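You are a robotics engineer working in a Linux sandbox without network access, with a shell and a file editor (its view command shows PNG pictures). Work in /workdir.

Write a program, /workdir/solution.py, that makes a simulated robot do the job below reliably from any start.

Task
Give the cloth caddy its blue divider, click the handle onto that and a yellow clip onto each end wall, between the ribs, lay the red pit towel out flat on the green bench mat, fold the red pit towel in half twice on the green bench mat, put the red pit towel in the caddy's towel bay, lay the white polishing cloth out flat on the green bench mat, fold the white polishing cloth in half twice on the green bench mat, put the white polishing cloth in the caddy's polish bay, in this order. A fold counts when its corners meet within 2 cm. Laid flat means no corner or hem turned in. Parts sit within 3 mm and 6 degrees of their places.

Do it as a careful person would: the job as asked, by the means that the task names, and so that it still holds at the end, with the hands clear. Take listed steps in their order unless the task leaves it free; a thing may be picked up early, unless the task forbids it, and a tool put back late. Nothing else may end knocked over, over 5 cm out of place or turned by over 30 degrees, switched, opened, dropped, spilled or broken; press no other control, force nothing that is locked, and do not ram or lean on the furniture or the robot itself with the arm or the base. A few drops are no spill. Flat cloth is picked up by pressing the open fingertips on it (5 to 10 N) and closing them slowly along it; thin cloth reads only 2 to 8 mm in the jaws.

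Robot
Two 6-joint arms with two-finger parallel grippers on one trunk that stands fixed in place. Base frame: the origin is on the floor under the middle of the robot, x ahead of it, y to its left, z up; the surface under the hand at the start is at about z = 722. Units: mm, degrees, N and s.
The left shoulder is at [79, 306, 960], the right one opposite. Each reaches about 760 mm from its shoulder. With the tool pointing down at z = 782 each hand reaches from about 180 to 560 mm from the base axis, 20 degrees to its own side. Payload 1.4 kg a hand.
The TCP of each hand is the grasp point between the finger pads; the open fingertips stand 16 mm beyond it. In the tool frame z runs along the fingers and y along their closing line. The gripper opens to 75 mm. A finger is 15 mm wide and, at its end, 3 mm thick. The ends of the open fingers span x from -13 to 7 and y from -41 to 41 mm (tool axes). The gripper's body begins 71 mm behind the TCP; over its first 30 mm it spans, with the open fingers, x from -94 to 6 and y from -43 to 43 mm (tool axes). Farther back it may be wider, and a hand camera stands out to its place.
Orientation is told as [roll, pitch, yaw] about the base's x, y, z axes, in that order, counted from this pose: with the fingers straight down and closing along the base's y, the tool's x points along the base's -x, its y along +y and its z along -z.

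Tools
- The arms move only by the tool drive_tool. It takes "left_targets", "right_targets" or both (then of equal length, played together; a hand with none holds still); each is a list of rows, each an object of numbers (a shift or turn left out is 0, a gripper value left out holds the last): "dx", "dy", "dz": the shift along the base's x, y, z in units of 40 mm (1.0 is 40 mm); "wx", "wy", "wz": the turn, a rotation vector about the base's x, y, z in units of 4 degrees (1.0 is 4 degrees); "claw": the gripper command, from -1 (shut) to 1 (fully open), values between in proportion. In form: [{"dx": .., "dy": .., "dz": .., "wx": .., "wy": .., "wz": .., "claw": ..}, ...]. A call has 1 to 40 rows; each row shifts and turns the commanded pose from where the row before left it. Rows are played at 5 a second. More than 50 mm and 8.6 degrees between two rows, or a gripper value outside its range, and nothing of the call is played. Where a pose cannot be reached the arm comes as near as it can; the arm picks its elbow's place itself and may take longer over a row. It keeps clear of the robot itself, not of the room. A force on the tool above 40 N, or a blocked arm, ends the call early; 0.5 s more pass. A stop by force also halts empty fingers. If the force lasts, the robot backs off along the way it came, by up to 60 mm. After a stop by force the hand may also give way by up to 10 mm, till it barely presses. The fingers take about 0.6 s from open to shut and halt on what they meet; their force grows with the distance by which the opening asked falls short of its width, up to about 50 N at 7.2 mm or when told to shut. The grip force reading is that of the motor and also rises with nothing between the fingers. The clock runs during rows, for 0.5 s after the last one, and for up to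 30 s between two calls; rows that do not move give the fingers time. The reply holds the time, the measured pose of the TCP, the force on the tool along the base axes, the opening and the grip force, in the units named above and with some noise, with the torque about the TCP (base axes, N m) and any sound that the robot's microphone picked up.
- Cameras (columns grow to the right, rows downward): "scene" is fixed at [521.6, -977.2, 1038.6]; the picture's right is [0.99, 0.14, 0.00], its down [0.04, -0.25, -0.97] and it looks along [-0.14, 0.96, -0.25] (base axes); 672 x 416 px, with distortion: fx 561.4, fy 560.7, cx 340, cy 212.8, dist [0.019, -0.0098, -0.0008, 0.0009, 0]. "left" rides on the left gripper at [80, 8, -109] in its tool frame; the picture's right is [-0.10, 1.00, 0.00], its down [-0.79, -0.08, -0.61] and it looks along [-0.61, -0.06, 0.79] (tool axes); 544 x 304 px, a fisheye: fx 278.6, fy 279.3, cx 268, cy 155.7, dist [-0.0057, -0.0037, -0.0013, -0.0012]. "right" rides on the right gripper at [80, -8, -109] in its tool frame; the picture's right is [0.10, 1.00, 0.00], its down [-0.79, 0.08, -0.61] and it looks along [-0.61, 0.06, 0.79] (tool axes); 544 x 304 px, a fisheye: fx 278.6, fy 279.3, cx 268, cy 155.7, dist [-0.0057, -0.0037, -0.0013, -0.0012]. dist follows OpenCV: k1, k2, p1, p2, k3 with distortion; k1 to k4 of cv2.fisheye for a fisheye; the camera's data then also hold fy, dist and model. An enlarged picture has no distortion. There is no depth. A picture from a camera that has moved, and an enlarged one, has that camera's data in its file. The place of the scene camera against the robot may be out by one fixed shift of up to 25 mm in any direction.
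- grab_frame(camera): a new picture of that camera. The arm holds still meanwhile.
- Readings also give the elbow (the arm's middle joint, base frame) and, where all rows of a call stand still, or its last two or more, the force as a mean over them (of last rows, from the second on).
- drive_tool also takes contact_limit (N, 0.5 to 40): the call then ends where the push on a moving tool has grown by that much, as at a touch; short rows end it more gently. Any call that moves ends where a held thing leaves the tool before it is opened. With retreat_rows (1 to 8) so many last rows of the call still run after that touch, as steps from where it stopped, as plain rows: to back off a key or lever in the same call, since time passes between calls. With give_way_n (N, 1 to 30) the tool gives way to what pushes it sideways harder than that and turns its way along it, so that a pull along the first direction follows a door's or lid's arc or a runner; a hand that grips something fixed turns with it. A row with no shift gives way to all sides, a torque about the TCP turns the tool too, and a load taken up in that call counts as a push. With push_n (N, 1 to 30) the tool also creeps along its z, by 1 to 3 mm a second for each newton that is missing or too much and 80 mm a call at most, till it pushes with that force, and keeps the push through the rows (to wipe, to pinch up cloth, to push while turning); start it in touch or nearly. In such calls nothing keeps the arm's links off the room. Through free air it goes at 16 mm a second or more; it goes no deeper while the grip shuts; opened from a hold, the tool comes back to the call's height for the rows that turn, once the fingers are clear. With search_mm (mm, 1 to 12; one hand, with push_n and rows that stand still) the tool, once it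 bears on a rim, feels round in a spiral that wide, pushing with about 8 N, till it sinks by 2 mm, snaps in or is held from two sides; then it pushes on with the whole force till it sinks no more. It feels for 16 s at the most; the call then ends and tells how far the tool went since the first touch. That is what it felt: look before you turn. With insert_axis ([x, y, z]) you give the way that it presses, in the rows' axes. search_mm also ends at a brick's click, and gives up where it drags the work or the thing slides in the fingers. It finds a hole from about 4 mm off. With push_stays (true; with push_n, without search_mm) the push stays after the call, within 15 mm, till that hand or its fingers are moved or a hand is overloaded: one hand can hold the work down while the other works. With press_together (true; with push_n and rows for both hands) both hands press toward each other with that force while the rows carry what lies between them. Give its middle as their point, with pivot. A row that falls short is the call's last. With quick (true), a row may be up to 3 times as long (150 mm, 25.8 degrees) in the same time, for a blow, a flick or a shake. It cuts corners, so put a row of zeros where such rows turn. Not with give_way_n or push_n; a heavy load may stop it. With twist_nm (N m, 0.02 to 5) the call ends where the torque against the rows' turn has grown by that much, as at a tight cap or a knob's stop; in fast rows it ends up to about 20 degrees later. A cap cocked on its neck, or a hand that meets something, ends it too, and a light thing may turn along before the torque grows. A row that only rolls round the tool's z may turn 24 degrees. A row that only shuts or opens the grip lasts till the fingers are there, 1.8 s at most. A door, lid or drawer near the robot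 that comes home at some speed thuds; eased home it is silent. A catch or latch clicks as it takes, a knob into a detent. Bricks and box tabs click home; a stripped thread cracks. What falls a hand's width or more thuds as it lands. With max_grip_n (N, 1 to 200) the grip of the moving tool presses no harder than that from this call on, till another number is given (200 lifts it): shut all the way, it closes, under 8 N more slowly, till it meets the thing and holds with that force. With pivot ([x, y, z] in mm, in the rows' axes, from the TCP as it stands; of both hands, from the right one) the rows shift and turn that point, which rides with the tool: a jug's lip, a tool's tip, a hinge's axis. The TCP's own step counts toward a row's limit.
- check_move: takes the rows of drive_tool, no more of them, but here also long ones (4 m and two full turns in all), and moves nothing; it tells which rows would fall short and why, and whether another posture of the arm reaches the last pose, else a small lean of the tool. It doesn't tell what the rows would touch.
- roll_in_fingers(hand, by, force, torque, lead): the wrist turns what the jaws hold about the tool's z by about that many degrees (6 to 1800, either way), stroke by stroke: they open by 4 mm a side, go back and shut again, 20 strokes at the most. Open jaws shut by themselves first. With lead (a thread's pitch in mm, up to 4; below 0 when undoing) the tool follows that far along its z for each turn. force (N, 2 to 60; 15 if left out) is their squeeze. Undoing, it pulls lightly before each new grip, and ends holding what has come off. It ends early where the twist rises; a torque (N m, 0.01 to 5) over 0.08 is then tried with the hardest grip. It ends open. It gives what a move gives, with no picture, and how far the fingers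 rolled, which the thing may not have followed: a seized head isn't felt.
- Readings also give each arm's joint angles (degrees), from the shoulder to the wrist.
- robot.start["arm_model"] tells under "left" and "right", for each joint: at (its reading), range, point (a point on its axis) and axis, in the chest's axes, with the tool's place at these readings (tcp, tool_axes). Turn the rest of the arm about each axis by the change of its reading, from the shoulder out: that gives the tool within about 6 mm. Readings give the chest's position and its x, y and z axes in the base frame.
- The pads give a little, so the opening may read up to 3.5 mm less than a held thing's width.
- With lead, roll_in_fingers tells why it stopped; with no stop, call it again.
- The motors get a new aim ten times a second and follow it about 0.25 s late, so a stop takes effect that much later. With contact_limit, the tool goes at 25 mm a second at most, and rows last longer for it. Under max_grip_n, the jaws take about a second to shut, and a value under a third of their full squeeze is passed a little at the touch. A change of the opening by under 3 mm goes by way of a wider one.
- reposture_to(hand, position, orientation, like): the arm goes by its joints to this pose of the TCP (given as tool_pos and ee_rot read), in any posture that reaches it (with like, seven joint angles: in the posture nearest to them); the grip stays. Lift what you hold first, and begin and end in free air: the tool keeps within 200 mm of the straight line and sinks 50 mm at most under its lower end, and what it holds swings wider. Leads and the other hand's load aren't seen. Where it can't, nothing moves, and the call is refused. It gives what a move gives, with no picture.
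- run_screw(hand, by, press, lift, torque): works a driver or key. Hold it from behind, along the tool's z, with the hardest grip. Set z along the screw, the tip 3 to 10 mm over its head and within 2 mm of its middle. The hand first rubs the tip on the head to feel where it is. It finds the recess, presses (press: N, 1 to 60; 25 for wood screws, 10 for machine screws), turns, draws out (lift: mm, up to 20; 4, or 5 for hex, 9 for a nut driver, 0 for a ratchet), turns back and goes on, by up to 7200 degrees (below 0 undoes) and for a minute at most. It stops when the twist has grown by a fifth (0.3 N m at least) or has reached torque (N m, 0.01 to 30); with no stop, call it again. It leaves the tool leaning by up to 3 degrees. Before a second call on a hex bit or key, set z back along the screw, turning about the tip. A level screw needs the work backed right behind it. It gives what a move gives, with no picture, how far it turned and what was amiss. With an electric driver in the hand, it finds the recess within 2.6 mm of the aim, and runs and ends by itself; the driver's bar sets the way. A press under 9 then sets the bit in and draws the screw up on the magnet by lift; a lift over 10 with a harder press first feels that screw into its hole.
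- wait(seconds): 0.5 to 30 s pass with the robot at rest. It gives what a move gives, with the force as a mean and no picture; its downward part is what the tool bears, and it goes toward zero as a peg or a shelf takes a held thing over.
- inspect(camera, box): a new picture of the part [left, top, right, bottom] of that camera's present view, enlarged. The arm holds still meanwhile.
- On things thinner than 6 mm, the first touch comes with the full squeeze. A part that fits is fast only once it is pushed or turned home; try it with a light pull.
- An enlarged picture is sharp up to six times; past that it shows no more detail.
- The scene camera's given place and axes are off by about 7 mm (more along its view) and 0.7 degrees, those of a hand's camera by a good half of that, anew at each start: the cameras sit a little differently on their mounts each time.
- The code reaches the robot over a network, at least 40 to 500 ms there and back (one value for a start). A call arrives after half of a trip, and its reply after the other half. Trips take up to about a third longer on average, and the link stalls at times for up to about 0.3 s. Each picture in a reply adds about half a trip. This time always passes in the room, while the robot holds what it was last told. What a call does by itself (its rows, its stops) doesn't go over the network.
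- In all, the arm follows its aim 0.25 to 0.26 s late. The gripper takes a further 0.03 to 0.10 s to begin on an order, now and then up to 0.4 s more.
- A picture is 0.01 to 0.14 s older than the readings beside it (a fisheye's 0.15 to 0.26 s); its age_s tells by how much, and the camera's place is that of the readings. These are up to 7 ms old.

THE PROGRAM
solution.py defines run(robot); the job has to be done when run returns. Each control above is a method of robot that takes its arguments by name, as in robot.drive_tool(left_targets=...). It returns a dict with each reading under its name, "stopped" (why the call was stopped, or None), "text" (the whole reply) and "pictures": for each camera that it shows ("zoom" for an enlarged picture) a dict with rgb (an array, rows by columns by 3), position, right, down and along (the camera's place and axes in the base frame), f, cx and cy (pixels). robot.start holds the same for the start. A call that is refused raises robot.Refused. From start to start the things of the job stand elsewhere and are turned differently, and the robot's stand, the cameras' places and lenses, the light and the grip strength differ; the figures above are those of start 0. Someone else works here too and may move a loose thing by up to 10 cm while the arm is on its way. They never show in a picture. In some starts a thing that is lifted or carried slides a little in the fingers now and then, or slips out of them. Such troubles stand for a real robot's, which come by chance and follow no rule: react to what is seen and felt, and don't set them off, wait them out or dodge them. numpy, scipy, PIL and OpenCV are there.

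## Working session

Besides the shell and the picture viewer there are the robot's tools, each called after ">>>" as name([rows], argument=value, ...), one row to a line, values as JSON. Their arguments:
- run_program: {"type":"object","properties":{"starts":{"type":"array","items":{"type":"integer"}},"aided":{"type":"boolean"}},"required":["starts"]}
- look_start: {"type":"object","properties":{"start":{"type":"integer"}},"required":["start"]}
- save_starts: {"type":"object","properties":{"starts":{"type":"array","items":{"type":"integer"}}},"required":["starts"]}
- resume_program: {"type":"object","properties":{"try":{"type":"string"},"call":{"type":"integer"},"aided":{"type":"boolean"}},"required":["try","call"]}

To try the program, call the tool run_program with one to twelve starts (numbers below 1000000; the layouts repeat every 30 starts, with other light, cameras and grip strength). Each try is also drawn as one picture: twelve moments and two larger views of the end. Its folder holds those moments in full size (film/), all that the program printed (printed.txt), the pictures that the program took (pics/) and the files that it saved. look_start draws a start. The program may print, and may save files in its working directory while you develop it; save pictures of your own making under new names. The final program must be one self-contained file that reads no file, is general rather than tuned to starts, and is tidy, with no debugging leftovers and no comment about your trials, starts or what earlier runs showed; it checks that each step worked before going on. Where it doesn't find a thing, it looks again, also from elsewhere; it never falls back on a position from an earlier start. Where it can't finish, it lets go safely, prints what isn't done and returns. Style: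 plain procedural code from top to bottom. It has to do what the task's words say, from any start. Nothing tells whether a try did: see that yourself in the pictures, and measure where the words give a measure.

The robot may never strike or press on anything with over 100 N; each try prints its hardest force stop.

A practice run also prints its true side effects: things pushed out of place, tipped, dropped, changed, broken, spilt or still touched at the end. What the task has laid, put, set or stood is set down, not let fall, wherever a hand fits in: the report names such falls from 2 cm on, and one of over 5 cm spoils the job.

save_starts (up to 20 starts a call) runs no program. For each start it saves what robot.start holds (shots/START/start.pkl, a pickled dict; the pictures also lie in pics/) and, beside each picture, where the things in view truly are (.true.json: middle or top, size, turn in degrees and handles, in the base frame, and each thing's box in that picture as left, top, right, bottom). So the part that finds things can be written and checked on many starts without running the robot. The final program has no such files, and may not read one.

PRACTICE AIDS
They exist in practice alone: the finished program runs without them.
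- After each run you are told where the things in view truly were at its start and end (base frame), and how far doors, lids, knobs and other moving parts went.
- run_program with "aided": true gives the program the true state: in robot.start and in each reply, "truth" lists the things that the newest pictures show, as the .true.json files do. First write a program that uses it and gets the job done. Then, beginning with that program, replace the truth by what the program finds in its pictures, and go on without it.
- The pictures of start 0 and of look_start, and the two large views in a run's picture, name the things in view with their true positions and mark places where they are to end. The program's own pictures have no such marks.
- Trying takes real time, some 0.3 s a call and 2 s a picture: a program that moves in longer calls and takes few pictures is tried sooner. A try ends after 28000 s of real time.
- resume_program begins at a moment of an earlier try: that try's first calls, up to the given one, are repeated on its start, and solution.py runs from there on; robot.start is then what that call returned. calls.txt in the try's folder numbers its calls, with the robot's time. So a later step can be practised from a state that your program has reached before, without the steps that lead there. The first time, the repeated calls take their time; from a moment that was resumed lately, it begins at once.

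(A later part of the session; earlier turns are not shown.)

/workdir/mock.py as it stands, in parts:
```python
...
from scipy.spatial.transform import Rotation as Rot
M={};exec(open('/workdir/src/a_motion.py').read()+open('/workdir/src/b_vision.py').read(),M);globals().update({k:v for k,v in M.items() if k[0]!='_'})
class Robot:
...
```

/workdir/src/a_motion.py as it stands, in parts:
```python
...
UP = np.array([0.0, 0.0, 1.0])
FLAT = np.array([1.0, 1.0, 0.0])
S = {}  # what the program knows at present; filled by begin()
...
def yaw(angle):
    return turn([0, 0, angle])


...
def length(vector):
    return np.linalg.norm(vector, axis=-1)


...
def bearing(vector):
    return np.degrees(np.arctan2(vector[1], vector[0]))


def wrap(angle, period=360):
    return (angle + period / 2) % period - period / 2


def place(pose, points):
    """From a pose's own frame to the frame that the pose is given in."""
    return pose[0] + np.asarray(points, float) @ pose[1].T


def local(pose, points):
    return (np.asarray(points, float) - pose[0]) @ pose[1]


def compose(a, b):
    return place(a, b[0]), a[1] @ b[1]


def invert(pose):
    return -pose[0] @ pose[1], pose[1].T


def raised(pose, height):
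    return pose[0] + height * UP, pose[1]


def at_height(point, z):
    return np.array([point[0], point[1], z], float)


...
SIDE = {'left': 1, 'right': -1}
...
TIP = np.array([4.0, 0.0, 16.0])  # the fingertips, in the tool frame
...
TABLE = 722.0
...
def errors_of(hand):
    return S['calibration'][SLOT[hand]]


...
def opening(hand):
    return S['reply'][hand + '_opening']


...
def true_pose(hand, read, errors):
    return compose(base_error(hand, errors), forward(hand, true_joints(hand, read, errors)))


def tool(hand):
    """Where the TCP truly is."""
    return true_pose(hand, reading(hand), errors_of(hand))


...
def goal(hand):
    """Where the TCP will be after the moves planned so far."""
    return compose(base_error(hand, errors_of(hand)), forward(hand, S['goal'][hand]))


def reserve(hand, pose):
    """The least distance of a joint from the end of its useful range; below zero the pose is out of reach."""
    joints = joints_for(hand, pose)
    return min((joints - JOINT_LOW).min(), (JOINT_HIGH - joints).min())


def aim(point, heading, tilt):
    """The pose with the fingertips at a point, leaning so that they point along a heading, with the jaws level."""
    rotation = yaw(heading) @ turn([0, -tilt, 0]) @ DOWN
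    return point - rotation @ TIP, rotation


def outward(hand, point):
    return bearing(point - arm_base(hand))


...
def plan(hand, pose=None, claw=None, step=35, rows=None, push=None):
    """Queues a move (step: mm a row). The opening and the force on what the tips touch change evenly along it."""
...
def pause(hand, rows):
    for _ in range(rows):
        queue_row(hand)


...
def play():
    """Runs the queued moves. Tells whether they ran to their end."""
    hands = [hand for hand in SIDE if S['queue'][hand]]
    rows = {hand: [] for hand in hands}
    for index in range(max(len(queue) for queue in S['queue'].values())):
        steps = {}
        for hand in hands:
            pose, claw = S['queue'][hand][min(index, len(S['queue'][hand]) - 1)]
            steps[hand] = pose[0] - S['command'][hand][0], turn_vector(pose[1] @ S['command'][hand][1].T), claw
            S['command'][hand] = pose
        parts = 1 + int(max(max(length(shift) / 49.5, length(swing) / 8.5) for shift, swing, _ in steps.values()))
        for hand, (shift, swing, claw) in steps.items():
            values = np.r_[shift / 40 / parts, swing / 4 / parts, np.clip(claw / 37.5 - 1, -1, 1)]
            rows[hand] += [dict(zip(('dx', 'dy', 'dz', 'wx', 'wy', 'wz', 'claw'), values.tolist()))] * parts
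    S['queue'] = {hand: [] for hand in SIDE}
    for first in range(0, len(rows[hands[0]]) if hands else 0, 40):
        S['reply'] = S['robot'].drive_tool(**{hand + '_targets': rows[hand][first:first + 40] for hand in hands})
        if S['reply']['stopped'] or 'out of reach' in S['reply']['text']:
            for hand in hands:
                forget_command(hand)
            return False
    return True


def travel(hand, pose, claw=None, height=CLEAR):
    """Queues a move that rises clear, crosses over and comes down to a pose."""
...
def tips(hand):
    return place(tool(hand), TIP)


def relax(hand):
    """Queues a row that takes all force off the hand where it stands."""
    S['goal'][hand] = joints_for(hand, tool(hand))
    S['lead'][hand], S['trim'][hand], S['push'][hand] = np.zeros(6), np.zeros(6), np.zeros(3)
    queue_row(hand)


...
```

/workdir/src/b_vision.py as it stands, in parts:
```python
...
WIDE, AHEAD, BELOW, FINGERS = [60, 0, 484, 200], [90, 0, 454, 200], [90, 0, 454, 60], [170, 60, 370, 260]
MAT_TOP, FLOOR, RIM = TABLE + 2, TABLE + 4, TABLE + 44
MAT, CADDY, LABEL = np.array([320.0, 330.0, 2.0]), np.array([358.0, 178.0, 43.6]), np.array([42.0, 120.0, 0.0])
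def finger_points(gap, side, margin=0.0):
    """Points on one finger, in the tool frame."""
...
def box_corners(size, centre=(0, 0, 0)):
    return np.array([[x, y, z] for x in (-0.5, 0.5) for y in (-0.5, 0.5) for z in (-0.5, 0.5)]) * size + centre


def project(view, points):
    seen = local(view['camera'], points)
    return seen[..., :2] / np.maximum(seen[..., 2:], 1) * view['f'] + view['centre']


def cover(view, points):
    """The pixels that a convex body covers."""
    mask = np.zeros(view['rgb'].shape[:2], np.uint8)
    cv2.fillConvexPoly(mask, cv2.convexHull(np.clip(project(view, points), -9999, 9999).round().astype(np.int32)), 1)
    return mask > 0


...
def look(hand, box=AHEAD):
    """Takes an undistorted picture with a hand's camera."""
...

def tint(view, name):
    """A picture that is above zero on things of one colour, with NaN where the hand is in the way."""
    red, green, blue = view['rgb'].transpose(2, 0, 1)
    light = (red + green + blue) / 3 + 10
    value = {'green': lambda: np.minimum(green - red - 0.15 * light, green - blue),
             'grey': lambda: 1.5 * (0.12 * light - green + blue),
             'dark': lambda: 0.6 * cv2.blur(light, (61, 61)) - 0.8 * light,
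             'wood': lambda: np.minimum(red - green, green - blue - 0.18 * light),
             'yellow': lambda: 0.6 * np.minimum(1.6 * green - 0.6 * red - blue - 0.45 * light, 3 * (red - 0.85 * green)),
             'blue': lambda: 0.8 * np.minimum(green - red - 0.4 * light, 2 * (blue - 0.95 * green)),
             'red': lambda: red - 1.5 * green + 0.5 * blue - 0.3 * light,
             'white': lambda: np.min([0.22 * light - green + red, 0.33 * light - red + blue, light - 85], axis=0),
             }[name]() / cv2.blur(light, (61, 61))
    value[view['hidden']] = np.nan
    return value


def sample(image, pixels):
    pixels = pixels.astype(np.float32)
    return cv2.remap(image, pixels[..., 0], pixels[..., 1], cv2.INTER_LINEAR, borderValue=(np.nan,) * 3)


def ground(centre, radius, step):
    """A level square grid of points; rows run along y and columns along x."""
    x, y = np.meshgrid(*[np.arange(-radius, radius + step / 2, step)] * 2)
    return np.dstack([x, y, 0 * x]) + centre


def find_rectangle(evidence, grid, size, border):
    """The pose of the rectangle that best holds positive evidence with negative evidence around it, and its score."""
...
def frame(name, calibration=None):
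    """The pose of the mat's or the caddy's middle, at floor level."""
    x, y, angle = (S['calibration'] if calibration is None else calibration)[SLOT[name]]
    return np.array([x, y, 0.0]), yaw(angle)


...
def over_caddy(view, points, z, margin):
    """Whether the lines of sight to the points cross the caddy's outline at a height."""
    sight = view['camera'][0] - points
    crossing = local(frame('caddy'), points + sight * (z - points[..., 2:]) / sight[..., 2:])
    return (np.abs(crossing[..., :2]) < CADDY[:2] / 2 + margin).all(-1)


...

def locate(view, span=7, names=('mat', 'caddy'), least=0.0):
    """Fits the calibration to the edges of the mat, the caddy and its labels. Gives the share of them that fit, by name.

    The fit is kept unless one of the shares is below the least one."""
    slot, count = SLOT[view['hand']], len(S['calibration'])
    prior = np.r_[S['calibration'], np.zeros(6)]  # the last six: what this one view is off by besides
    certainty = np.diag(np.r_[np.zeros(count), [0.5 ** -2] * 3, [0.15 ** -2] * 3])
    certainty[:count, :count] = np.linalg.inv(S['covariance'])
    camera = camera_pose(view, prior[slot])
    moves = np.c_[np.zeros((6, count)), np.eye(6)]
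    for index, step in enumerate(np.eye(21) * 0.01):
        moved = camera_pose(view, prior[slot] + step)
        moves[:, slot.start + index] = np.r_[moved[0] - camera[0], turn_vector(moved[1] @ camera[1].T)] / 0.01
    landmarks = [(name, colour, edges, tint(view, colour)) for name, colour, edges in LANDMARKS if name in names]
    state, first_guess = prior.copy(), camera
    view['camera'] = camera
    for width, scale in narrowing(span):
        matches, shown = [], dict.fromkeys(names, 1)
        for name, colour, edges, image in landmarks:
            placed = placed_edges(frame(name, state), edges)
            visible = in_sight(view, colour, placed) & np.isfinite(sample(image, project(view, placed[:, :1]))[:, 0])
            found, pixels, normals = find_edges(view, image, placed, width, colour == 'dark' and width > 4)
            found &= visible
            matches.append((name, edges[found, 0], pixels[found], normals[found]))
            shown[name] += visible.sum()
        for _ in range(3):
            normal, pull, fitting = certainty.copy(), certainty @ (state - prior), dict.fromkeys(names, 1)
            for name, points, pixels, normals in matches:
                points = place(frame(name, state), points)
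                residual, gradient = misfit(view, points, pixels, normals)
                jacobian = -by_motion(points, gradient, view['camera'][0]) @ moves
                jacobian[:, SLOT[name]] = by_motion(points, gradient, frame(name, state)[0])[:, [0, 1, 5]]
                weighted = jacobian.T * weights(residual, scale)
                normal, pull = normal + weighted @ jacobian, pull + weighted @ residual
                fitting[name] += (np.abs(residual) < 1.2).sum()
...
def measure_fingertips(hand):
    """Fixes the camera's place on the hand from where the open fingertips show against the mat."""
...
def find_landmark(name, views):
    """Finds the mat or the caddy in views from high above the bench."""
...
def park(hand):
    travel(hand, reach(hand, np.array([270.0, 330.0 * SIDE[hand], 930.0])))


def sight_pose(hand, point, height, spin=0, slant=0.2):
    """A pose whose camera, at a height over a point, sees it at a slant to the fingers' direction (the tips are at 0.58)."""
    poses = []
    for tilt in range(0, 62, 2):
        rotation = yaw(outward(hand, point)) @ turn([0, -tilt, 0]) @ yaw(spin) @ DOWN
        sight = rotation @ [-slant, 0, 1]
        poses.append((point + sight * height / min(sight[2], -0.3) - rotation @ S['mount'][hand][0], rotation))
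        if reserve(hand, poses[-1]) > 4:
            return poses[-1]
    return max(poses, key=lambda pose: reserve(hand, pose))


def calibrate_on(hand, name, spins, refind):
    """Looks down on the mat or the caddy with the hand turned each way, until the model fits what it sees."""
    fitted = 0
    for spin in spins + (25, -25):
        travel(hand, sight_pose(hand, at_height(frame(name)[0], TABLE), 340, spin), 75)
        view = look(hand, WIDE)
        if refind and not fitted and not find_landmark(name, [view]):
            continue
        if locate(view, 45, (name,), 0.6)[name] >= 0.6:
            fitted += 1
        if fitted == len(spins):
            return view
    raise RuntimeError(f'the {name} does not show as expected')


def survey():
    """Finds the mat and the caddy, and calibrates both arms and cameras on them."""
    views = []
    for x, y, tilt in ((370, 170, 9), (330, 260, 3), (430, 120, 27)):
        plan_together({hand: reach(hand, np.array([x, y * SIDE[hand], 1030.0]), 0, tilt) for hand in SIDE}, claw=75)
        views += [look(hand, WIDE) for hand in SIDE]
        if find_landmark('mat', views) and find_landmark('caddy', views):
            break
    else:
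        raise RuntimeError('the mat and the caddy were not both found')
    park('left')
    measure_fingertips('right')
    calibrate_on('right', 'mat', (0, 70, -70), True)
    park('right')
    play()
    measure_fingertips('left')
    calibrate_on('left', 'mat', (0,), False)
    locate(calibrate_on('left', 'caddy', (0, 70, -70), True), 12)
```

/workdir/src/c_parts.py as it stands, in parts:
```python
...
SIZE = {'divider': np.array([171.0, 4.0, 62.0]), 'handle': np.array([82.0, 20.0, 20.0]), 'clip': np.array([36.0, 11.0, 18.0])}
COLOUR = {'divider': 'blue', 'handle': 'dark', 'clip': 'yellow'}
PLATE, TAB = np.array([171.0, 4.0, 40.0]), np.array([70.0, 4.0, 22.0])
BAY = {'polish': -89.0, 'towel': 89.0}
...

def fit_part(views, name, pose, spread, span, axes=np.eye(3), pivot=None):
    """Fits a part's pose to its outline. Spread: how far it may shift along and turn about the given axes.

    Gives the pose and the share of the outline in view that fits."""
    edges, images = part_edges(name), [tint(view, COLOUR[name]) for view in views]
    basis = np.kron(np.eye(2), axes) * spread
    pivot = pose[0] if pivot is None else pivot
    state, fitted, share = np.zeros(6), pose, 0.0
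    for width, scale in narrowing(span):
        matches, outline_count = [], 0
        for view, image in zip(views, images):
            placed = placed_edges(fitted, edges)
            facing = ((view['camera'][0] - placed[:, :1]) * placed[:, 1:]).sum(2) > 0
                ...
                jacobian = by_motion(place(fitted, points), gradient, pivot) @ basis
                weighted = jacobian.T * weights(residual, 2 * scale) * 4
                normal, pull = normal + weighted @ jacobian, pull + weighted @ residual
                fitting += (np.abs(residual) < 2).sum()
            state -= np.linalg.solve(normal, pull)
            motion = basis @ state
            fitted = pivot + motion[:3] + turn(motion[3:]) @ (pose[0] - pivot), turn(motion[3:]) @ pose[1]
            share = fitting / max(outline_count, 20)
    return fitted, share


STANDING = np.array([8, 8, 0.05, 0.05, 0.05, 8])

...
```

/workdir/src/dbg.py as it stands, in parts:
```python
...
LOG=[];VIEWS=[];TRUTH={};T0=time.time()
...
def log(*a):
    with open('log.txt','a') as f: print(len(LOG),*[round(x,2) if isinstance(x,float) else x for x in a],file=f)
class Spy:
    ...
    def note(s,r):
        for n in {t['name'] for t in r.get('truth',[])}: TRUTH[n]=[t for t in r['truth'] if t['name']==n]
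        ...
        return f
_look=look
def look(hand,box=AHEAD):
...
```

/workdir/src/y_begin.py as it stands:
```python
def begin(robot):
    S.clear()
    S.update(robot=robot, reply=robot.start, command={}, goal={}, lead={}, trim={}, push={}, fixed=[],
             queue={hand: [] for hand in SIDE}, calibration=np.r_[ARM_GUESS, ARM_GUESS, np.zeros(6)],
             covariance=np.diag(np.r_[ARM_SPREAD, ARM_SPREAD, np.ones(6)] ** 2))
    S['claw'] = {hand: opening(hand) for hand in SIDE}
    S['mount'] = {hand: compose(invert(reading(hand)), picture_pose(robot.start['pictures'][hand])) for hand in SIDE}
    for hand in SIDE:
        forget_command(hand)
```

View /workdir/v/a.png

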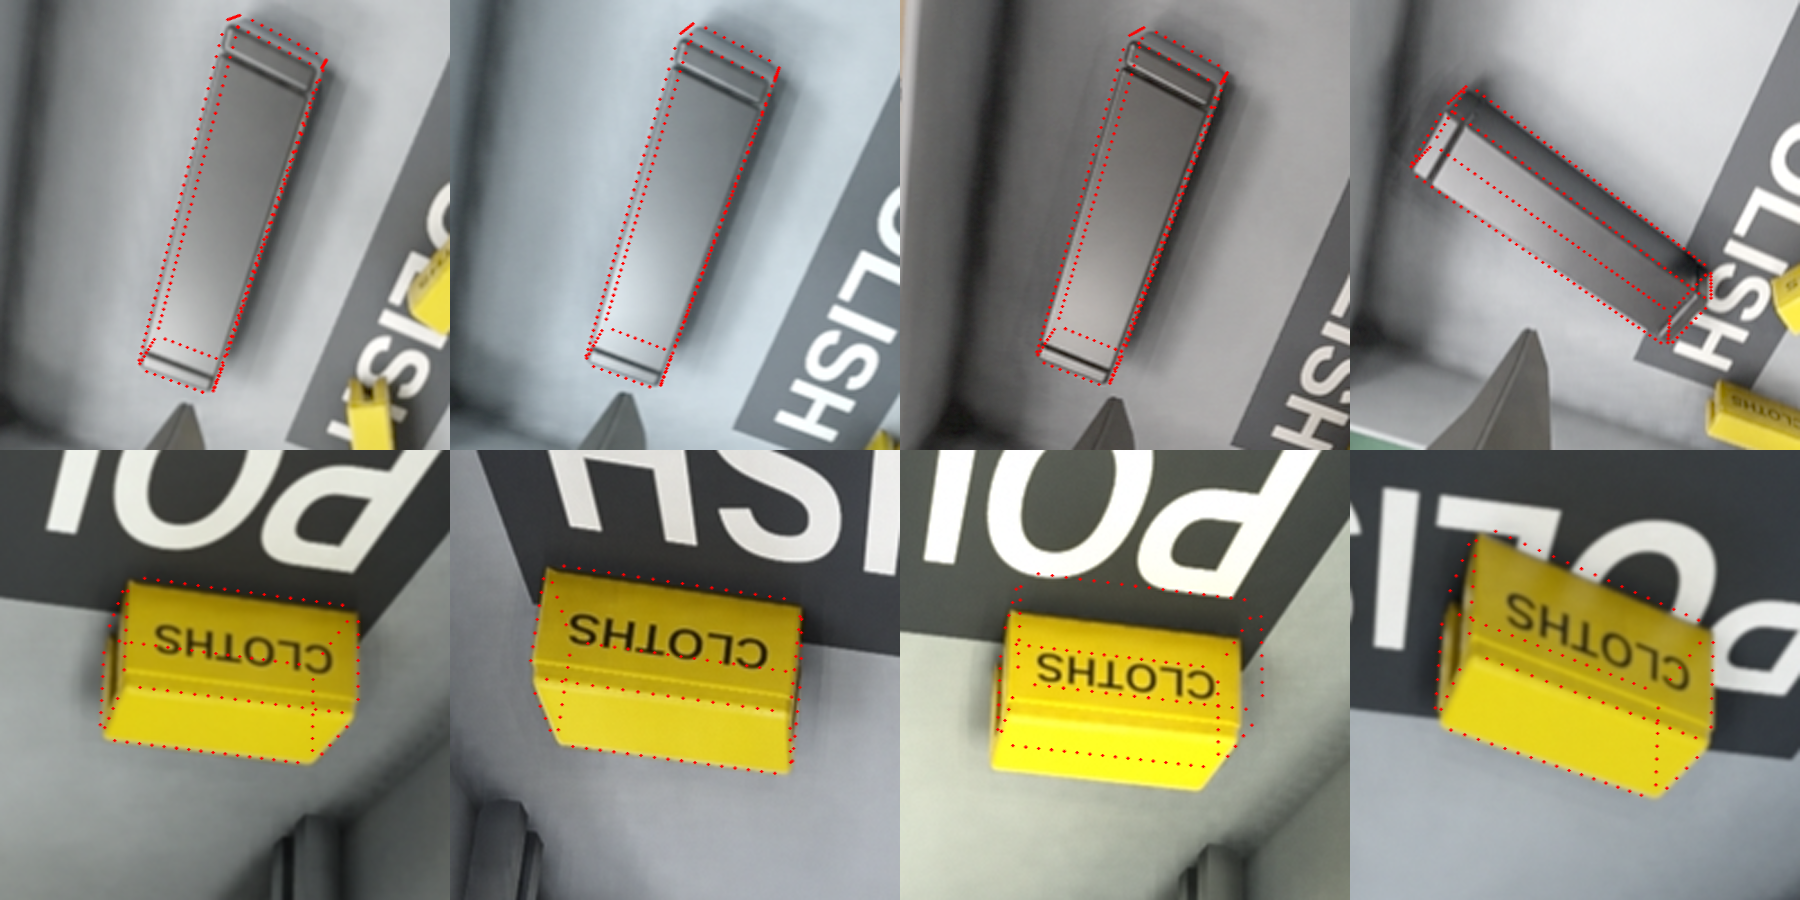

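```bash
cd /workdir; python3 - <<'E'
s=open('src/b_vision.py').read()
a=s.index('def tint');b=s.index('def sample')
s=s[:a]+'''def tint(view, name):
    """A picture that is above zero on things of one colour, with NaN where the hand is in the way."""
    red, green, blue = view['rgb'].transpose(2, 0, 1)
    light = (red + green + blue) / 3 + 10
    around = cv2.blur(light, (61, 61))
    value = {'green': lambda: np.minimum(green - red - 0.15 * light, green - blue) / around,
             'not green': lambda: np.minimum(0.2 - (green - red) / light, 0.2),
             'grey': lambda: 1.5 * (0.12 * light - green + blue) / around,
             'dark': lambda: 0.6 - 0.8 * light / around,
             'black': lambda: np.log(60 / light),
             'wood': lambda: np.minimum(red - green, green - blue - 0.18 * light) / around,
             'yellow': lambda: np.minimum(np.minimum(green - 0.4 * red - 0.6 * blue - 0.27 * light, 2 * red - 1.7 * green) / light, 0.2),
             'blue': lambda: np.minimum(np.minimum(green - red - 0.4 * light, 2 * blue - 1.9 * green) / light, 0.25),
             'red': lambda: (red - 1.5 * green + 0.5 * blue - 0.3 * light) / around,
             'white': lambda: np.min([0.22 * light - green + red, 0.33 * light - red + blue, light - 85], axis=0) / around}[name]()
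    value[view['hidden']] = np.nan
    return value


'''+s[b:]
s=s.replace("def sight_pose(hand, point, height, spin=0, slant=0.2):","def sight_pose(hand, point, height, spin=0, least_tilt=0, slant=0.2):").replace("for tilt in range(0, 62, 2):","for tilt in range(least_tilt, 62, 2):")
a=s.index('def calibrate_on');b=s.index('def survey')
s=s[:a]+'''def calibrate_on(hand, name, stances, refind):
    """Looks at the mat or the caddy in each stance (height, spin, tilt), until the model fits what the camera sees."""
    fitted = 0
    for stance in stances + [(340, 25, 0), (340, -25, 0)]:
        travel(hand, sight_pose(hand, at_height(frame(name)[0], TABLE), *stance), 75)
        view = look(hand, WIDE)
        if refind and not fitted and not find_landmark(name, [view]):
            continue
        if locate(view, 45, (name,), 0.6)[name] >= 0.6:
            fitted += 1
        if fitted == len(stances):
            return
    raise RuntimeError(f'the {name} does not show as expected')


'''+s[b:]
a=s.index("    calibrate_on('right', 'mat'")
s=s[:a]+'''    calibrate_on('right', 'mat', [(340, 0, 0), (340, 70, 0), (340, -70, 0), (200, 0, 36)], True)
    change_to('left')
    measure_fingertips('left')
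    calibrate_on('left', 'mat', [(340, 0, 0)], False)
    calibrate_on('left', 'caddy', [(340, 0, 0), (340, -70, 0), (340, 70, 0), (190, 20, 40)], True)
    change_to('right')
    calibrate_on('right', 'caddy', [(190, -20, 40)], False)


'''
s=s.replace('''def sight_pose(''','''def change_to(hand):
    """Takes the other hand out of this one's way."""
    park('left' if hand == 'right' else 'right')
    play()


def sight_pose(''')
s=s.replace("def locate(view, span=7, names=('mat', 'caddy'), least=0.0):","def locate(view, span=12, names=('mat', 'caddy'), least=0.5):")
s=s.replace("dict.fromkeys(names, 1)\n        for name, colour","dict.fromkeys(names, 8)\n        for name, colour").replace("certainty @ (state - prior), dict.fromkeys(names, 1)","certainty @ (state - prior), dict.fromkeys(names, 8)")
open('src/b_vision.py','w').write(s)

s=open('src/a_motion.py').read()
s=s.replace("""        if S['reply']['stopped'] or""","""        S['clicks'] += 'click' in S['reply']['text']
        if S['reply']['stopped'] or""")
open('src/a_motion.py','w').write(s)
s=open('src/y_begin.py').read().replace("fixed=[],","fixed=[], clicks=0,")
open('src/y_begin.py','w').write(s)

s=open('src/c_parts.py').read()
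s=s.replace("'handle': 'dark'","'handle': 'black'").replace("axes=np.eye(3), pivot=None):","axes=np.eye(3), pivot=None, colour=None):").replace("[tint(view, COLOUR[name]) for view in views]","[tint(view, colour or COLOUR[name]) for view in views]")
s=s.replace("    return fitted, share\n","    note_part(views, name, fitted, share)\n    return fitted, share\n")
a=s.index('STANDING =')
s=s[:a]+'''def part_evidence(view, name, grid):
    """How much each point of a grid looks like a part, from -1 to 1."""
    pixels = project(view, grid)
    if name != 'handle':
        return np.sign(sample(tint(view, COLOUR[name]), pixels))
    light = sample(np.where(view['hidden'], np.nan, view['rgb'].mean(2)), pixels)
    around = cv2.morphologyEx(np.nan_to_num(light), cv2.MORPH_CLOSE, np.ones((35, 35)))
    evidence = np.clip((0.65 - light / (np.minimum(around, np.percentile(np.nan_to_num(light), 80)) + 1)) * 6, -1, 1)
    floor = local(frame('caddy'), sight_crossing(view, grid, FLOOR))
    on_label = (np.abs(np.abs(floor[..., 0] - 20) - 89) < LABEL[0] / 2 + 1) & (np.abs(floor[..., 1]) < LABEL[1] / 2 + 1)
    on_wall = over_caddy(view, grid, RIM, 0) != over_caddy(view, grid, FLOOR, -8)
    evidence[on_label | on_wall] = np.minimum(evidence[on_label | on_wall], 0.3)
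    evidence[(sample(tint(view, 'grey'), pixels) < -0.1) | (sample(tint(view, 'not green'), pixels) < -0.1)] = -1
    return evidence


def spot_part(views, name, centre, radius, known):
    """Looks for an upright part around a point on the surface that it stands on. Gives its pose, or None."""
    size = SIZE[name]
    grid = ground(centre + size[2] / 2 * UP, radius, 1.5 if radius < 120 else 3)
    layers = []
    for view in views:
        layers.append(np.nan_to_num(part_evidence(view, name, grid)))
        for other, other_size in known:
            layers[-1][sample(np.float32(cover(view, place(other, box_corners(other_size + 1)))), project(view, grid)) > 0.5] = -0.3
    pose, score = find_rectangle((np.mean(layers, 0) + np.max(layers, 0)) / 2, grid, size + [0, 16 * (name == 'divider'), 0], 8)
    note('spot', name, score)
    if score < 0.38:
        return None
    pose, share = fit_part(views, name, pose, np.array([8, 8, 0.5, 0.05, 0.05, 8]), 20 if name == 'divider' else 7)
    return pose if share > 0.45 else None


def find_parts(hand, name):
    """Finds the loose parts of one kind. Gives their poses, and the boxes of all loose parts seen near them."""
    polish, towel = (place(frame('caddy'), [BAY[bay], 0, FLOOR]) for bay in ('polish', 'towel'))
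    mat = at_height(frame('mat')[0], MAT_TOP)
    places = [(polish, 90, (0, 60)), (polish, 90, (-60, 30)), (mat + [0, 90, 0], 170, (0,)), (towel, 90, (0, 40)), (polish, 200, (0, 60))]
    if name == 'divider':
        places = [(at_height(mat, FLOOR) + [x, y, 0], 200, (0,)) for x, y in ((160, 50), (160, -100), (0, 0), (160, 220))]
    for centre, radius, spins in places:
        views = []
        for spin in spins:
            travel(hand, sight_pose(hand, centre, 170 + 0.7 * radius, spin, 30 * (name == 'divider'), 0.15 + 0.005 * abs(spin)), 75)
            views.append(look(hand))
            if locate(blanked(views[-1], S['fixed']))['caddy'] < 0.3 and centre is polish:
                calibrate_on(hand, 'caddy', [(340, 0, 0)], True)
        boxes = []
        for kind in ('divider',) if name == 'divider' else ('clip', 'clip', 'handle')[:2 + (name == 'handle')]:
            pose = spot_part(views, kind, centre, radius, boxes + S['fixed'])
            boxes += [(pose, SIZE[kind])] if pose else []
        if any(size is SIZE[name] for _, size in boxes):
            return [pose for pose, size in boxes if size is SIZE[name]], boxes
    raise RuntimeError(f'no loose {name} was found standing upright')


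# ---------------------------------------------------------------- choosing a grip

def grips(name):
    """The ways to hold a part: a cost, the tool's pose in the part's frame, and the width between the jaws."""
    if name == 'divider':
        options = [(abs(tilt - 36) / 10, [0, 0, 22], 90, tilt, 8, TAB[0]) for tilt in range(24, 52, 3)]
    else:
        options = [(abs(tilt) / 10 + abs(shift) / 5, [shift, 0, 4], 0, tilt, 8, SIZE[name][1])
                   for tilt in range(-16, 33, 8) for shift in np.arange(-2, 3) * SIZE[name][0] / 8]
    if name == 'clip':
        options += [(2 + abs(tilt) / 10 + depth / 8, [0, 0, 9], 90, tilt, depth, SIZE[name][0])
                    for tilt in [*range(-24, 32, 8), *range(32, 56, 2)] for depth in ((8, 12, 16) if tilt > 40 else (8,))]
    for cost, point, heading, tilt, depth, width in options:
        rotation = aim(UP, heading, tilt)[1]
        yield cost, (point - rotation @ [1, 0, TIP[2] - depth], rotation), width


def hand_points(hand, gap):
    body = np.array([[x, y, -71] for x in np.linspace(-94, 6, 11) for y in np.linspace(-43, 43, 9)])
    return np.vstack([finger_points(gap, -1), finger_points(gap, 1), body, place(S['mount'][hand], box_corners([24] * 3, [0, 0, -15]))])


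def caddy_walls():
    boxes = [(centre, size) for side in (-1, 1) for centre, size in
             (([0, 90 * side], [368, 8]), ([180 * side, 0], [8, 188]), ([0, 80 * side], [12, 12]))]
    return [(compose(frame('caddy'), (np.r_[centre, TABLE], np.eye(3))), np.r_[size, 2 * (RIM - TABLE)]) for centre, size in boxes]


def clearance(points, boxes):
    room = points[:, 2].min() - TABLE + 2
    for pose, size in boxes:
        beyond = np.abs(local(pose, points)) - size / 2
        room = min(room, (length(np.maximum(beyond, 0)) + np.minimum(beyond.max(1), 0)).min())
    return room


def awkwardness(hand, pose, points, boxes):
    """A cost that grows as a pose nears the limits of the arm or brings the hand close to something."""
    spare = min(reserve(hand, pose), reserve(hand, raised(pose, 35)) + 5)
    if spare < -5:
        return np.inf
    room = clearance(place(pose, points), boxes)
    return np.inf if room < 0 else max(0, 16 - spare) ** 2 / 50 + max(0, 9 - room) ** 2 / 5


def either_way(pose):
    return [pose, (pose[0], pose[1] @ yaw(180))]


def choose_carry(hand, name, source, target, loose, seat):
    """The best way for a hand to take a part from one pose to another."""
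    best, shapes = {'cost': np.inf}, {}
    around = caddy_walls() + S['fixed'] + [box for box in loose if box[0] is not source]
    for cost, grip, width in grips(name):
        gap = min(75, width + 13)
        if gap not in shapes:
            shapes[gap] = hand_points(hand, gap)
        carry = {'hand': hand, 'name': name, 'grip': grip, 'width': width, 'gap': gap, 'cost': cost}
        for key, pose, boxes in (('target', target, S['fixed'] if seat else around), ('source', source, around)):
            if carry['cost'] < best['cost']:
                costs = [awkwardness(hand, compose(way, grip), shapes[gap], boxes) for way in either_way(pose)]
                carry.update({key: either_way(pose)[np.argmin(costs)], 'cost': carry['cost'] + min(costs)})
        if carry['cost'] < best['cost']:
            best = carry
    return best


def choose_carries(hand, name, sources, seat, loose):
    """The carries that bring one of the parts to its seat: one, or two with a change of grip on the mat."""
    options = [(0, [choose_carry(hand, name, source, seat, loose, True)]) for source in sources]
    if name != 'divider' and min(carries[0]['cost'] for _, carries in options) > 12:
        spots = [(at_height(frame('mat')[0], MAT_TOP + SIZE[name][2] / 2) + [x, y, 0], yaw(angle))
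                 for x in (-90, -20, 50) for y in (120, 60) for angle in range(0, 180, 20)]
        onward = sorted((choose_carry(hand, name, spot, seat, loose, True) for spot in spots), key=lambda carry: carry['cost'])
        options += [(6 + 3 * (helper != hand), [choose_carry(helper, name, source, last['source'], loose, False), last])
                    for last in onward[:16] if last['cost'] < np.inf for helper in SIDE for source in sources]
    extra, carries = min(options, key=lambda option: option[0] + sum(carry['cost'] for carry in option[1]))
    if carries[0]['cost'] == np.inf:
        raise RuntimeError(f'the {name} stands where it cannot be gripped')
    note_carries(carries)
    return carries


# ---------------------------------------------------------------- fitting the parts

ENTRY = {'divider': 40.0, 'handle': 16.0, 'clip': 15.0}  # how far above its seat a part first meets the caddy or the divider


def seat_of(name, end=0):
    height = {'divider': FLOOR + 31, 'handle': FLOOR + 56, 'clip': RIM - 6}[name]
    return compose(frame('caddy'), (np.array([177.5 * end, 0, height]), yaw(90)))


def as_felt(view, pose):
    """Corrects a pose found in a view by what the arm's model is off by there."""
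    return compose(true_pose(view['hand'], view['read'], errors_of(view['hand'])), compose(invert(view['tool']), pose))


def holds(carry):
    return -4.5 < opening(carry['hand']) - carry['width'] < 1.5


def let_go(hand, gap, lift=40):
    relax(hand)
    plan(hand, claw=opening(hand), rows=1)
    plan(hand, claw=gap, rows=2)
    pause(hand, 2)
    plan(hand, raised(goal(hand), lift), step=12)
    if not play():
        plan(hand, raised(goal(hand), lift), step=12)
        play()


def pick(carry):
    """Grips a part and lifts it. Tells whether the hand has it."""
    hand, name = carry['hand'], carry['name']
    change_to(hand)
    travel(hand, raised(compose(carry['source'], carry['grip']), 42), carry['gap'])
    view = look(hand)
    locate(blanked(view, S['fixed']))
    source, share = fit_part([view], name, carry['source'], np.array([3, 3, 1, 0.2, 0.2, 3]), 12)
    if share < (0.25 if name == 'handle' else 0.45):
        return False
    pose = as_felt(view, compose(source, carry['grip']))
    settle(hand, raised(pose, 24 if name == 'divider' else 19), 1.0 if name == 'divider' else 1.6, 4)
    plan(hand, pose, step=5)
    arrived = play() and tool(hand)[0][2] - pose[0][2] < 4
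    note('at grip', tips(hand) - place(pose, TIP))
    if arrived:
        plan(hand, claw=carry['width'] - 3, rows=4)
        plan(hand, claw=0, rows=1)
        pause(hand, 1)
        play()
    note('closed', opening(hand))
    if not arrived or not holds(carry):
        let_go(hand, carry['gap'])
        return False
    plan(hand, raised(pose, 20), step=6)
    plan(hand, raised(pose, 50), step=15)
    play()
    return holds(carry)


def lower(hand, pose, force=0.0):
    """Goes down to a pose in short stages for as long as the hand follows. Gives the height that is left."""
    left = tool(hand)[0][2] - pose[0][2]
    for _ in range(8):
        before = left
        plan(hand, raised(pose, max(-1, left - 10)), rows=4, push=-force * UP)
        play()
        left = tool(hand)[0][2] - pose[0][2]
        note('lower', force, tool(hand)[0] - pose[0], S['reply'][hand + '_wrist_force'])
        if left < 1.5 or before - left < 3:
            break
    return left


def wiggle(hand, pose, radius):
    for angle in np.arange(1, 17) * 45:
        plan(hand, (pose[0] + yaw(angle)[:, 0] * radius * angle / 720, pose[1]), rows=1)
    plan(hand, pose, rows=1)
    play()


def measure_hold(carry, view, colour=None):
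    """Finds how the part sits in the fingers. Tells whether it shows there."""
    pose, share = fit_part([view], carry['name'], compose(view['tool'], invert(carry['grip'])), np.array([3, 1, 3, 1.5, 4, 1.5]),
                           32, view['tool'][1], place(view['tool'], [0, 0, 8]), colour)
    if share > 0.45:
        carry['grip'] = compose(invert(pose), view['tool'])
    return share > 0.45


def set_down(carry):
    hand = carry['hand']
    travel(hand, raised(compose(carry['target'], carry['grip']), 20))
    measure_hold(carry, look(hand, FINGERS), 'not green' if carry['name'] == 'handle' else None)
    plan(hand, raised(compose(carry['target'], carry['grip']), -1), step=4)
    play()
    let_go(hand, carry['gap'])


def insert(carry):
    """Puts the held part into its seat and lets go of it. Tells whether it went in."""
    hand, name, entry = carry['hand'], carry['name'], ENTRY[carry['name']]
    seat = compose(invert(frame('caddy')), carry['target'])
    for attempt in range(5):
        if name == 'handle':  # it is too glossy to be measured against the caddy
            travel(hand, sight_pose(hand, at_height(frame('mat')[0], MAT_TOP) + [-50, 60, 0], 170, slant=0.5))
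            measure_hold(carry, look(hand, FINGERS), 'not green')
        travel(hand, raised(compose(carry['target'], carry['grip']), entry + 14))
        if name != 'handle':
            measure_hold(carry, look(hand, AHEAD if name == 'divider' else FINGERS))
        view = look(hand, WIDE)
        if not holds(carry):
            return False
        note('locate', locate(blanked(view, S['fixed'] + [(compose(view['tool'], invert(carry['grip'])), SIZE[name])]), 7))
        pose = as_felt(view, compose(compose(frame('caddy'), seat), carry['grip']))
        settle(hand, raised(pose, entry + 4))
        note_truth('above', name, seat, tips(hand) - place(pose, TIP))
        left = lower(hand, pose)
        if left > entry - 5:
            note_truth('stuck', name, seat, tips(hand) - place(pose, TIP))
            wiggle(hand, raised(pose, left - 4), 5)
            left = lower(hand, pose)
        if left < entry - 3:
            for force in (8, 18):
                left = lower(hand, pose, force)
            note_truth('pushed', name, seat, tips(hand) - place(pose, TIP))
        if left < max(entry - 7, 0) and left < 12:
            let_go(hand, carry['gap'])
            note_truth('released', name, seat, 0)
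            return True
        relax(hand)
        plan(hand, raised(pose, entry + 14), step=8)
        play()
    raise RuntimeError(f'the {name} does not go into its place')


def press_home(hand, name, seat):
    """Presses on a part's top with the shut fingers. Gives how far above its seat the part then is."""
    top = seat[0] + SIZE[name][2] / 2 * UP
    poses = [aim(top, heading, tilt) for tilt in range(0, 58, 3) for heading in outward(hand, top) + np.array([0, -15, 15, 30])]
    shape = hand_points(hand, 0)
    pose = min(poses, key=lambda pose: awkwardness(hand, pose, shape, S['fixed'][:2] if name == 'clip' else []) + 10 * pose[1][2, 2])
    pose = top - pose[1] @ [np.interp(-pose[1][2, 0], [0, 0.2], [1, 7]), 0, TIP[2]], pose[1]
    travel(hand, raised(pose, 14), 0, top[2] + 45)
    settle(hand, raised(pose, 4), 1.3, 3)
    lower(hand, pose)
    left = lower(hand, pose, 22)
    plan(hand, rows=2, push=np.zeros(3))
    plan(hand, raised(pose, 40), step=15)
    play()
    return left


def mount(hand, name, end=0):
    """Finds a loose part and fits it to the caddy."""
    for _ in range(5):
        change_to(hand)
        sources, loose = find_parts(hand, name)
        carries = choose_carries(hand, name, sources, seat_of(name, end), loose)
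        if len(carries) == 2:
            if not pick(carries[0]):
                continue
            set_down(carries[0])
        if pick(carries[-1]) and insert(carries[-1]):
            press_home(hand, name, seat_of(name, end))
            note_truth('pressed', name, compose(invert(frame('caddy')), seat_of(name, end)), 0)
            S['fixed'].append((seat_of(name, end), SIZE[name]))
            return
    raise RuntimeError(f'the {name} could not be picked up and fitted')


'''
open('src/c_parts.py','w').write(s)
s=open('src/b_vision.py').read()
s=s.replace('''def tint(view''','''def blanked(view, boxes):
    """Marks what some boxes cover in a view as hidden."""
    for pose, size in boxes:
        corners = place(pose, box_corners(size + 3))
        if local(view['camera'], corners)[:, 2].min() > 10:
            view['hidden'] |= cover(view, corners)
    return view


def tint(view''')
open('src/b_vision.py','w').write(s)
s=open('src/dbg.py').read()
s=s.replace("_look=look","""def note(*a): log(*a)
NAMES={'clip':'yellow label clip','handle':'carrying handle','divider':'blue divider'}
def true_part(name,near):
    c=TRUTH['cloth caddy'][0];C=(np.array(c['centre'])*FLAT,yaw(c['yaw']+90))
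    t=min(TRUTH[NAMES[name]],key=lambda t:length(local(C,t['centre'])-near))
    return local(C,t['centre']),t['yaw']-c['yaw']-90,t.get('tilt')
def note_part(views,name,pose,share):
    for v in views: v.setdefault('parts',[]).append((name,pose))
    q=compose(invert(frame('caddy')),pose);x=[q[0]]
    if NAMES[name] in TRUTH: p,a,t=true_part(name,q[0]);x=['err',q[0]-p,wrap(bearing(q[1][:,0])-a,180),'tilt',t,np.degrees(np.arccos(min(1,q[1][2,2])))]
    log('fit',name,share,*x)
def note_truth(what,name,seat,felt):
    x=[]
    if NAMES[name] in TRUTH: p,a,t=true_part(name,seat[0]);x=['true',p-seat[0],wrap(a-90,180),t]
    log(what,name,'felt',felt,*x)
def note_carries(cs):
    for c in cs: log('carry',c['hand'],c['name'],'cost',c['cost'],'w',c['width'],'tilt',np.degrees(np.arcsin(-c['grip'][1][2,0])),place(c['grip'],TIP),c['target'][0])
_settle=settle
def settle(hand,pose,*a):
    n=len(LOG);r=_settle(hand,pose,*a);log('settle',r,len(LOG)-n,tips(hand)-place(pose,TIP));return r
_look=look""")
open('src/dbg.py','w').write(s)
E
cat > src/e4.py <<'E'
LIMIT=1000
def main(robot):
    begin(robot);survey()
    for h,n,e in(('right','divider',0),('left','handle',0),('left','clip',-1),('left','clip',1)):
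        log('=====',n,e,S['reply']['time_s']);mount(h,n,e)
    travel('left',sight_pose('left',at_height(frame('caddy')[0],TABLE),280,20,20),75);look('left',WIDE)
E
./build.sh e4; sed -n 1,200p mock.py | cut -c1-200 | head -90
```

```text
"""Dry run of solution.py against a kinematic stand-in with a crude renderer (no physics)."""
import sys,os,pickle,json,time,copy,traceback,numpy as np,cv2
from scipy.spatial.transform import Rotation as Rot
M={};exec(open('/workdir/src/a_motion.py').read()+open('/workdir/src/b_vision.py').read(),M);globals().update({k:v for k,v in M.items() if k[0]!='_'})
class Robot:
    class Refused(Exception): pass
    def __init__(s,n):
        s.start=pickle.load(open(f'/workdir/shots/{n%30}/start.pkl','rb'));th={};s.rng=np.random.default_rng(n)
        for c in ['scene','left','right']:
            for t in json.load(open(f'/workdir/shots/{n%30}/pics/000_{c}.true.json'))['things']: th[(t['name'],str(t.get('centre')))]=t
        s.start['truth']=list(th.values());s.st={k:copy.deepcopy(v) for k,v in s.start.items() if k!='pictures'};s.st['text']='';s.n=0;s.low=1e9;s.lim={}
        s.cmd={h:(np.array(s.st[h+'_tool_pos']),Rot.from_euler('xyz',s.st[h+'_ee_rot'],degrees=True).as_matrix()@DOWN) for h in SIDE}
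        s.q={h:inverse(h,s.cmd[h]) for h in SIDE};s.err={h:ARM_GUESS+ARM_SPREAD*s.rng.normal(size=21)*.8 for h in SIDE}
        s.mount={h:compose(invert(s.cmd[h]),picture_pose(s.start['pictures'][h])) for h in SIDE}
        T={t['name']:t for t in s.st['truth']};s.T=T;s.cad=np.array(T['cloth caddy']['centre'])*FLAT;s.mat=s.cad+[-25,-268,0]
        s.parts=[dict(name=t['name'],pose=(np.array(t['centre']),yaw(t['yaw'])),size=np.array(t['size']),held=None) for t in s.st['truth'] if t['name'] in('blue divider','carrying handle','yellow labe
        s.cloth={k:np.array(T[k]['corners'])*FLAT+726*UP for k in('red pit towel','white polishing cloth') if k in T};s.hold={};s.done={k:0 for k in s.cloth}
    def true(s,h): return compose(base_error(h,s.err[h]),forward(h,s.q[h]+joint_error(s.err[h],s.q[h])-PLAY*np.tanh((inverse(h,s.cmd[h])-s.q[h])/.3)))
    def reply(s): s.n+=1;assert s.n<3000;return dict(copy.deepcopy(s.st),pictures={})
    def wait(s,seconds): s.st['time_s']+=seconds;return s.reply()
    def relay(s,k):
        s.done[k]+=1;d=s.done[k];a=130 if k[0]=='r' else 125
        P=[[[-130,60],[-70,60],[-50,130],[110,-60],[60,-110]],[[-a,a],[a-50,a],[a,a-50],[a,-a],[-a,-a]],[[-a,a],[a,a],[a,-a],[-a,-a]],[[-a,a],[0,a],[0,-a],[-a,-a]],[[-a,0],[0,0],[0,-a],[-a,-a]]]
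        if d<=5: p=np.array(P[d-1])+s.mat[:2]
        else: p=np.array(P[2])/2+s.cad[:2]+[89 if k[0]=='r' else -89,0]
        s.cloth[k]=np.c_[p,[727]*len(p)];s.T[k]['own_corners']=s.cloth[k][[0,2,3,4] if d<3 else [0,1,2,3]].tolist();s.T[k]['lies_open']=[.5,.9,1,.5,.25,.25][min(d,6)-1]
    def drive_tool(s,**k):
        ns={len(k[h+'_targets']) for h in SIDE if h+'_targets' in k};assert len(ns)==1 and 1<=min(ns)<=40,ns
        json.dumps(k,allow_nan=False);q=3 if k.get('quick') else 1
        for i in range(min(ns)):
          for h in SIDE:
            if h+'_targets' not in k: continue
            r=k[h+'_targets'][i]
            d=40*np.array([r.get(a,0) for a in('dx','dy','dz')],float);w=4*np.array([r.get(a,0) for a in('wx','wy','wz')],float)
            assert np.linalg.norm(d)<=50*q and np.linalg.norm(w)<=8.6*q and abs(r.get('claw',0))<=1,(d,w)
            s.cmd[h]=(s.cmd[h][0]+d,turn(w)@s.cmd[h][1]);c=inverse(h,s.cmd[h]);b=(DEAD_BAND-PLAY)*s.rng.uniform(.9,1.2,6)
            if (c<JOINT_LOW-[5,5,12,5,5,5]).any() or (c>JOINT_HIGH+3.9).any(): s.lim.setdefault('>'.join([x.name for x in traceback.extract_stack()][3:-3]),(s.n,h,c.round().tolist()))
            s.q[h]=np.clip(s.q[h],c-b,c+b);p,R=forward(h,s.q[h]);t=s.true(h);tip=place(t,TIP);s.low=min(s.low,tip[2])
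            s.st[h+'_tool_pos']=list(p.round(1));s.st[h+'_ee_rot']=list(Rot.from_matrix(R@DOWN).as_euler('xyz',degrees=True).round(1))
            if 'claw' in r:
                g=37.5*(r['claw']+1)
                for P in s.parts:
                    wd=abs(t[1][:,1]@P['pose'][1]).round()@np.minimum(P['size'],72)
                    if P['held'] and P['held'][0]==h:
                        if g>wd: P['held']=None
                        else: g=wd-1;P['pose']=compose(t,P['held'][1])
                    elif g<wd<=s.st[h+'_opening'] and (abs(local(P['pose'],tip))<P['size']/2+6).all(): P['held']=(h,compose(invert(t),P['pose']));g=wd-1
                if g<3 and h not in s.hold and s.st[h+'_opening']>=3 and tip[2]<735:
                    for n_,C in s.cloth.items():
                        if cv2.pointPolygonTest(np.float32(C[:,:2]),tuple(map(float,tip[:2])),True)>-25: s.hold[h]=n_
                if h in s.hold:
                    if g>8:
                        n_=s.hold.pop(h)
                        if not s.hold: s.relay(n_)
                    else: g=3
                s.st[h+'_opening']=g
        s.st['time_s']+=.2*min(ns)+.8
        return s.reply()
    def grab_frame(s,camera): s.n+=1;return dict(stopped=None,text='',truth=s.st['truth'],pictures={camera:s.start['pictures'][camera]})
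    def inspect(s,camera,box):
        h=camera;s.n+=1;s.st['time_s']+=.4
        if h=='scene': return dict(stopped=None,text='',truth=s.st['truth'],pictures={'zoom':s.start['pictures'][h]})
        a=(np.array([[x,y] for x in np.linspace(box[0],box[2],3) for y in np.linspace(box[1],box[3],3)])-[268,155.7])/278.6;r=length(a)[:,None]+1e-9;a=a/r*np.tan(r)
        f=544/np.ptp(a,axis=0).max();c=272-f*(a.max(0)+a.min(0))/2;e=s.err[h];t=s.true(h)
        v=dict(camera=compose(t,(s.mount[h][0]+e[6:9],turn(e[9:12])@s.mount[h][1])),f=f*3,centre=(c-.4)*3+1);im=np.full((1632,1632,3),190,np.uint8)
        def draw(P,col,hull=True):
            P=np.array(P,float)
            if hull: P=(P[:,None,None]+(P[None,:,None]-P[:,None,None])*np.linspace(0,1,30)[:,None]).reshape(-1,3);P=P[local(v['camera'],P)[:,2]>15]
            if len(P)>2: u=project(v,P).round().astype(np.int32);cv2.fillPoly(im,[cv2.convexHull(u) if hull else u],col)
        draw(box_corners([700,1800,0],s.mat+[155,200,722]),(205,170,115));draw(box_corners([320,330,0],s.mat+724*UP),(85,145,112))
        draw(box_corners(CADDY,s.cad+743.8*UP),(165,168,172))
        for x in(-69,109): draw(box_corners(LABEL,s.cad+[x,0,726.6]),(70,70,72))
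        draw(box_corners([40,130,4],s.cad+[165,-193,724]),(130,130,132))
        for n_,C in s.cloth.items(): draw(C,(205,75,68) if n_[0]=='r' else (215,215,210),False)
        for P in sorted(s.parts,key=lambda P:-length(P['pose'][0]-v['camera'][0])):
            if P['name'][0]=='b': [draw(place(P['pose'],b),(30,165,210)) for b in(box_corners([171,4,40],[0,0,-11]),box_corners([72,4,22],[0,0,20]))]
            else: draw(place(P['pose'],box_corners(P['size'])),(45,44,43) if P['name'][0]=='c' else (235,205,45))
        for sd in(-1,1): draw(place(t,finger_points(s.st[h+'_opening'],sd)[::1][[0,2,15,17,-1,-3,-16,-18]]*[1,1,1]-np.array([[0,0,0],[0,sd*1.4,0]]+[[0,0,0]]*2+[[0,sd*12,0],[0,0,0],[0,sd*12,0],[0,0,0]]
        im=cv2.GaussianBlur(cv2.resize(im,(544,544),interpolation=cv2.INTER_AREA),(0,0),.7);cv2.imwrite('pics/%03d_zoom.png'%s.n,im[...,::-1])
        p,R=compose(forward(h,s.q[h]),s.mount[h])
        return dict(stopped=None,text='',truth=s.st['truth'],pictures={'zoom':dict(rgb=im,position=p,right=R[:,0],down=R[:,1],along=R[:,2],f=f,cx=c[0],cy=c[1])})
for n in map(int,sys.argv[1:]):
    d=f'/tmp/mock_start{n}';os.system(f'rm -rf {d}; mkdir -p {d}/pics');os.chdir(d);G={'__name__':'solution'};t=time.time()
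    exec(compile(open('/workdir/solution.py').read(),'/workdir/solution.py','exec'),G);r=Robot(n)
    try: G['run'](r)
    except Exception: traceback.print_exc()
    print(n,'calls',r.n,'sim s',round(r.st['time_s']),'lowest',round(r.low),'cpu',round(time.time()-t,1),list(r.lim.items())[:2],flush=True);os.system('grep -A14 EXC log.txt 2>/dev/null|grep -v "\\^"|
```

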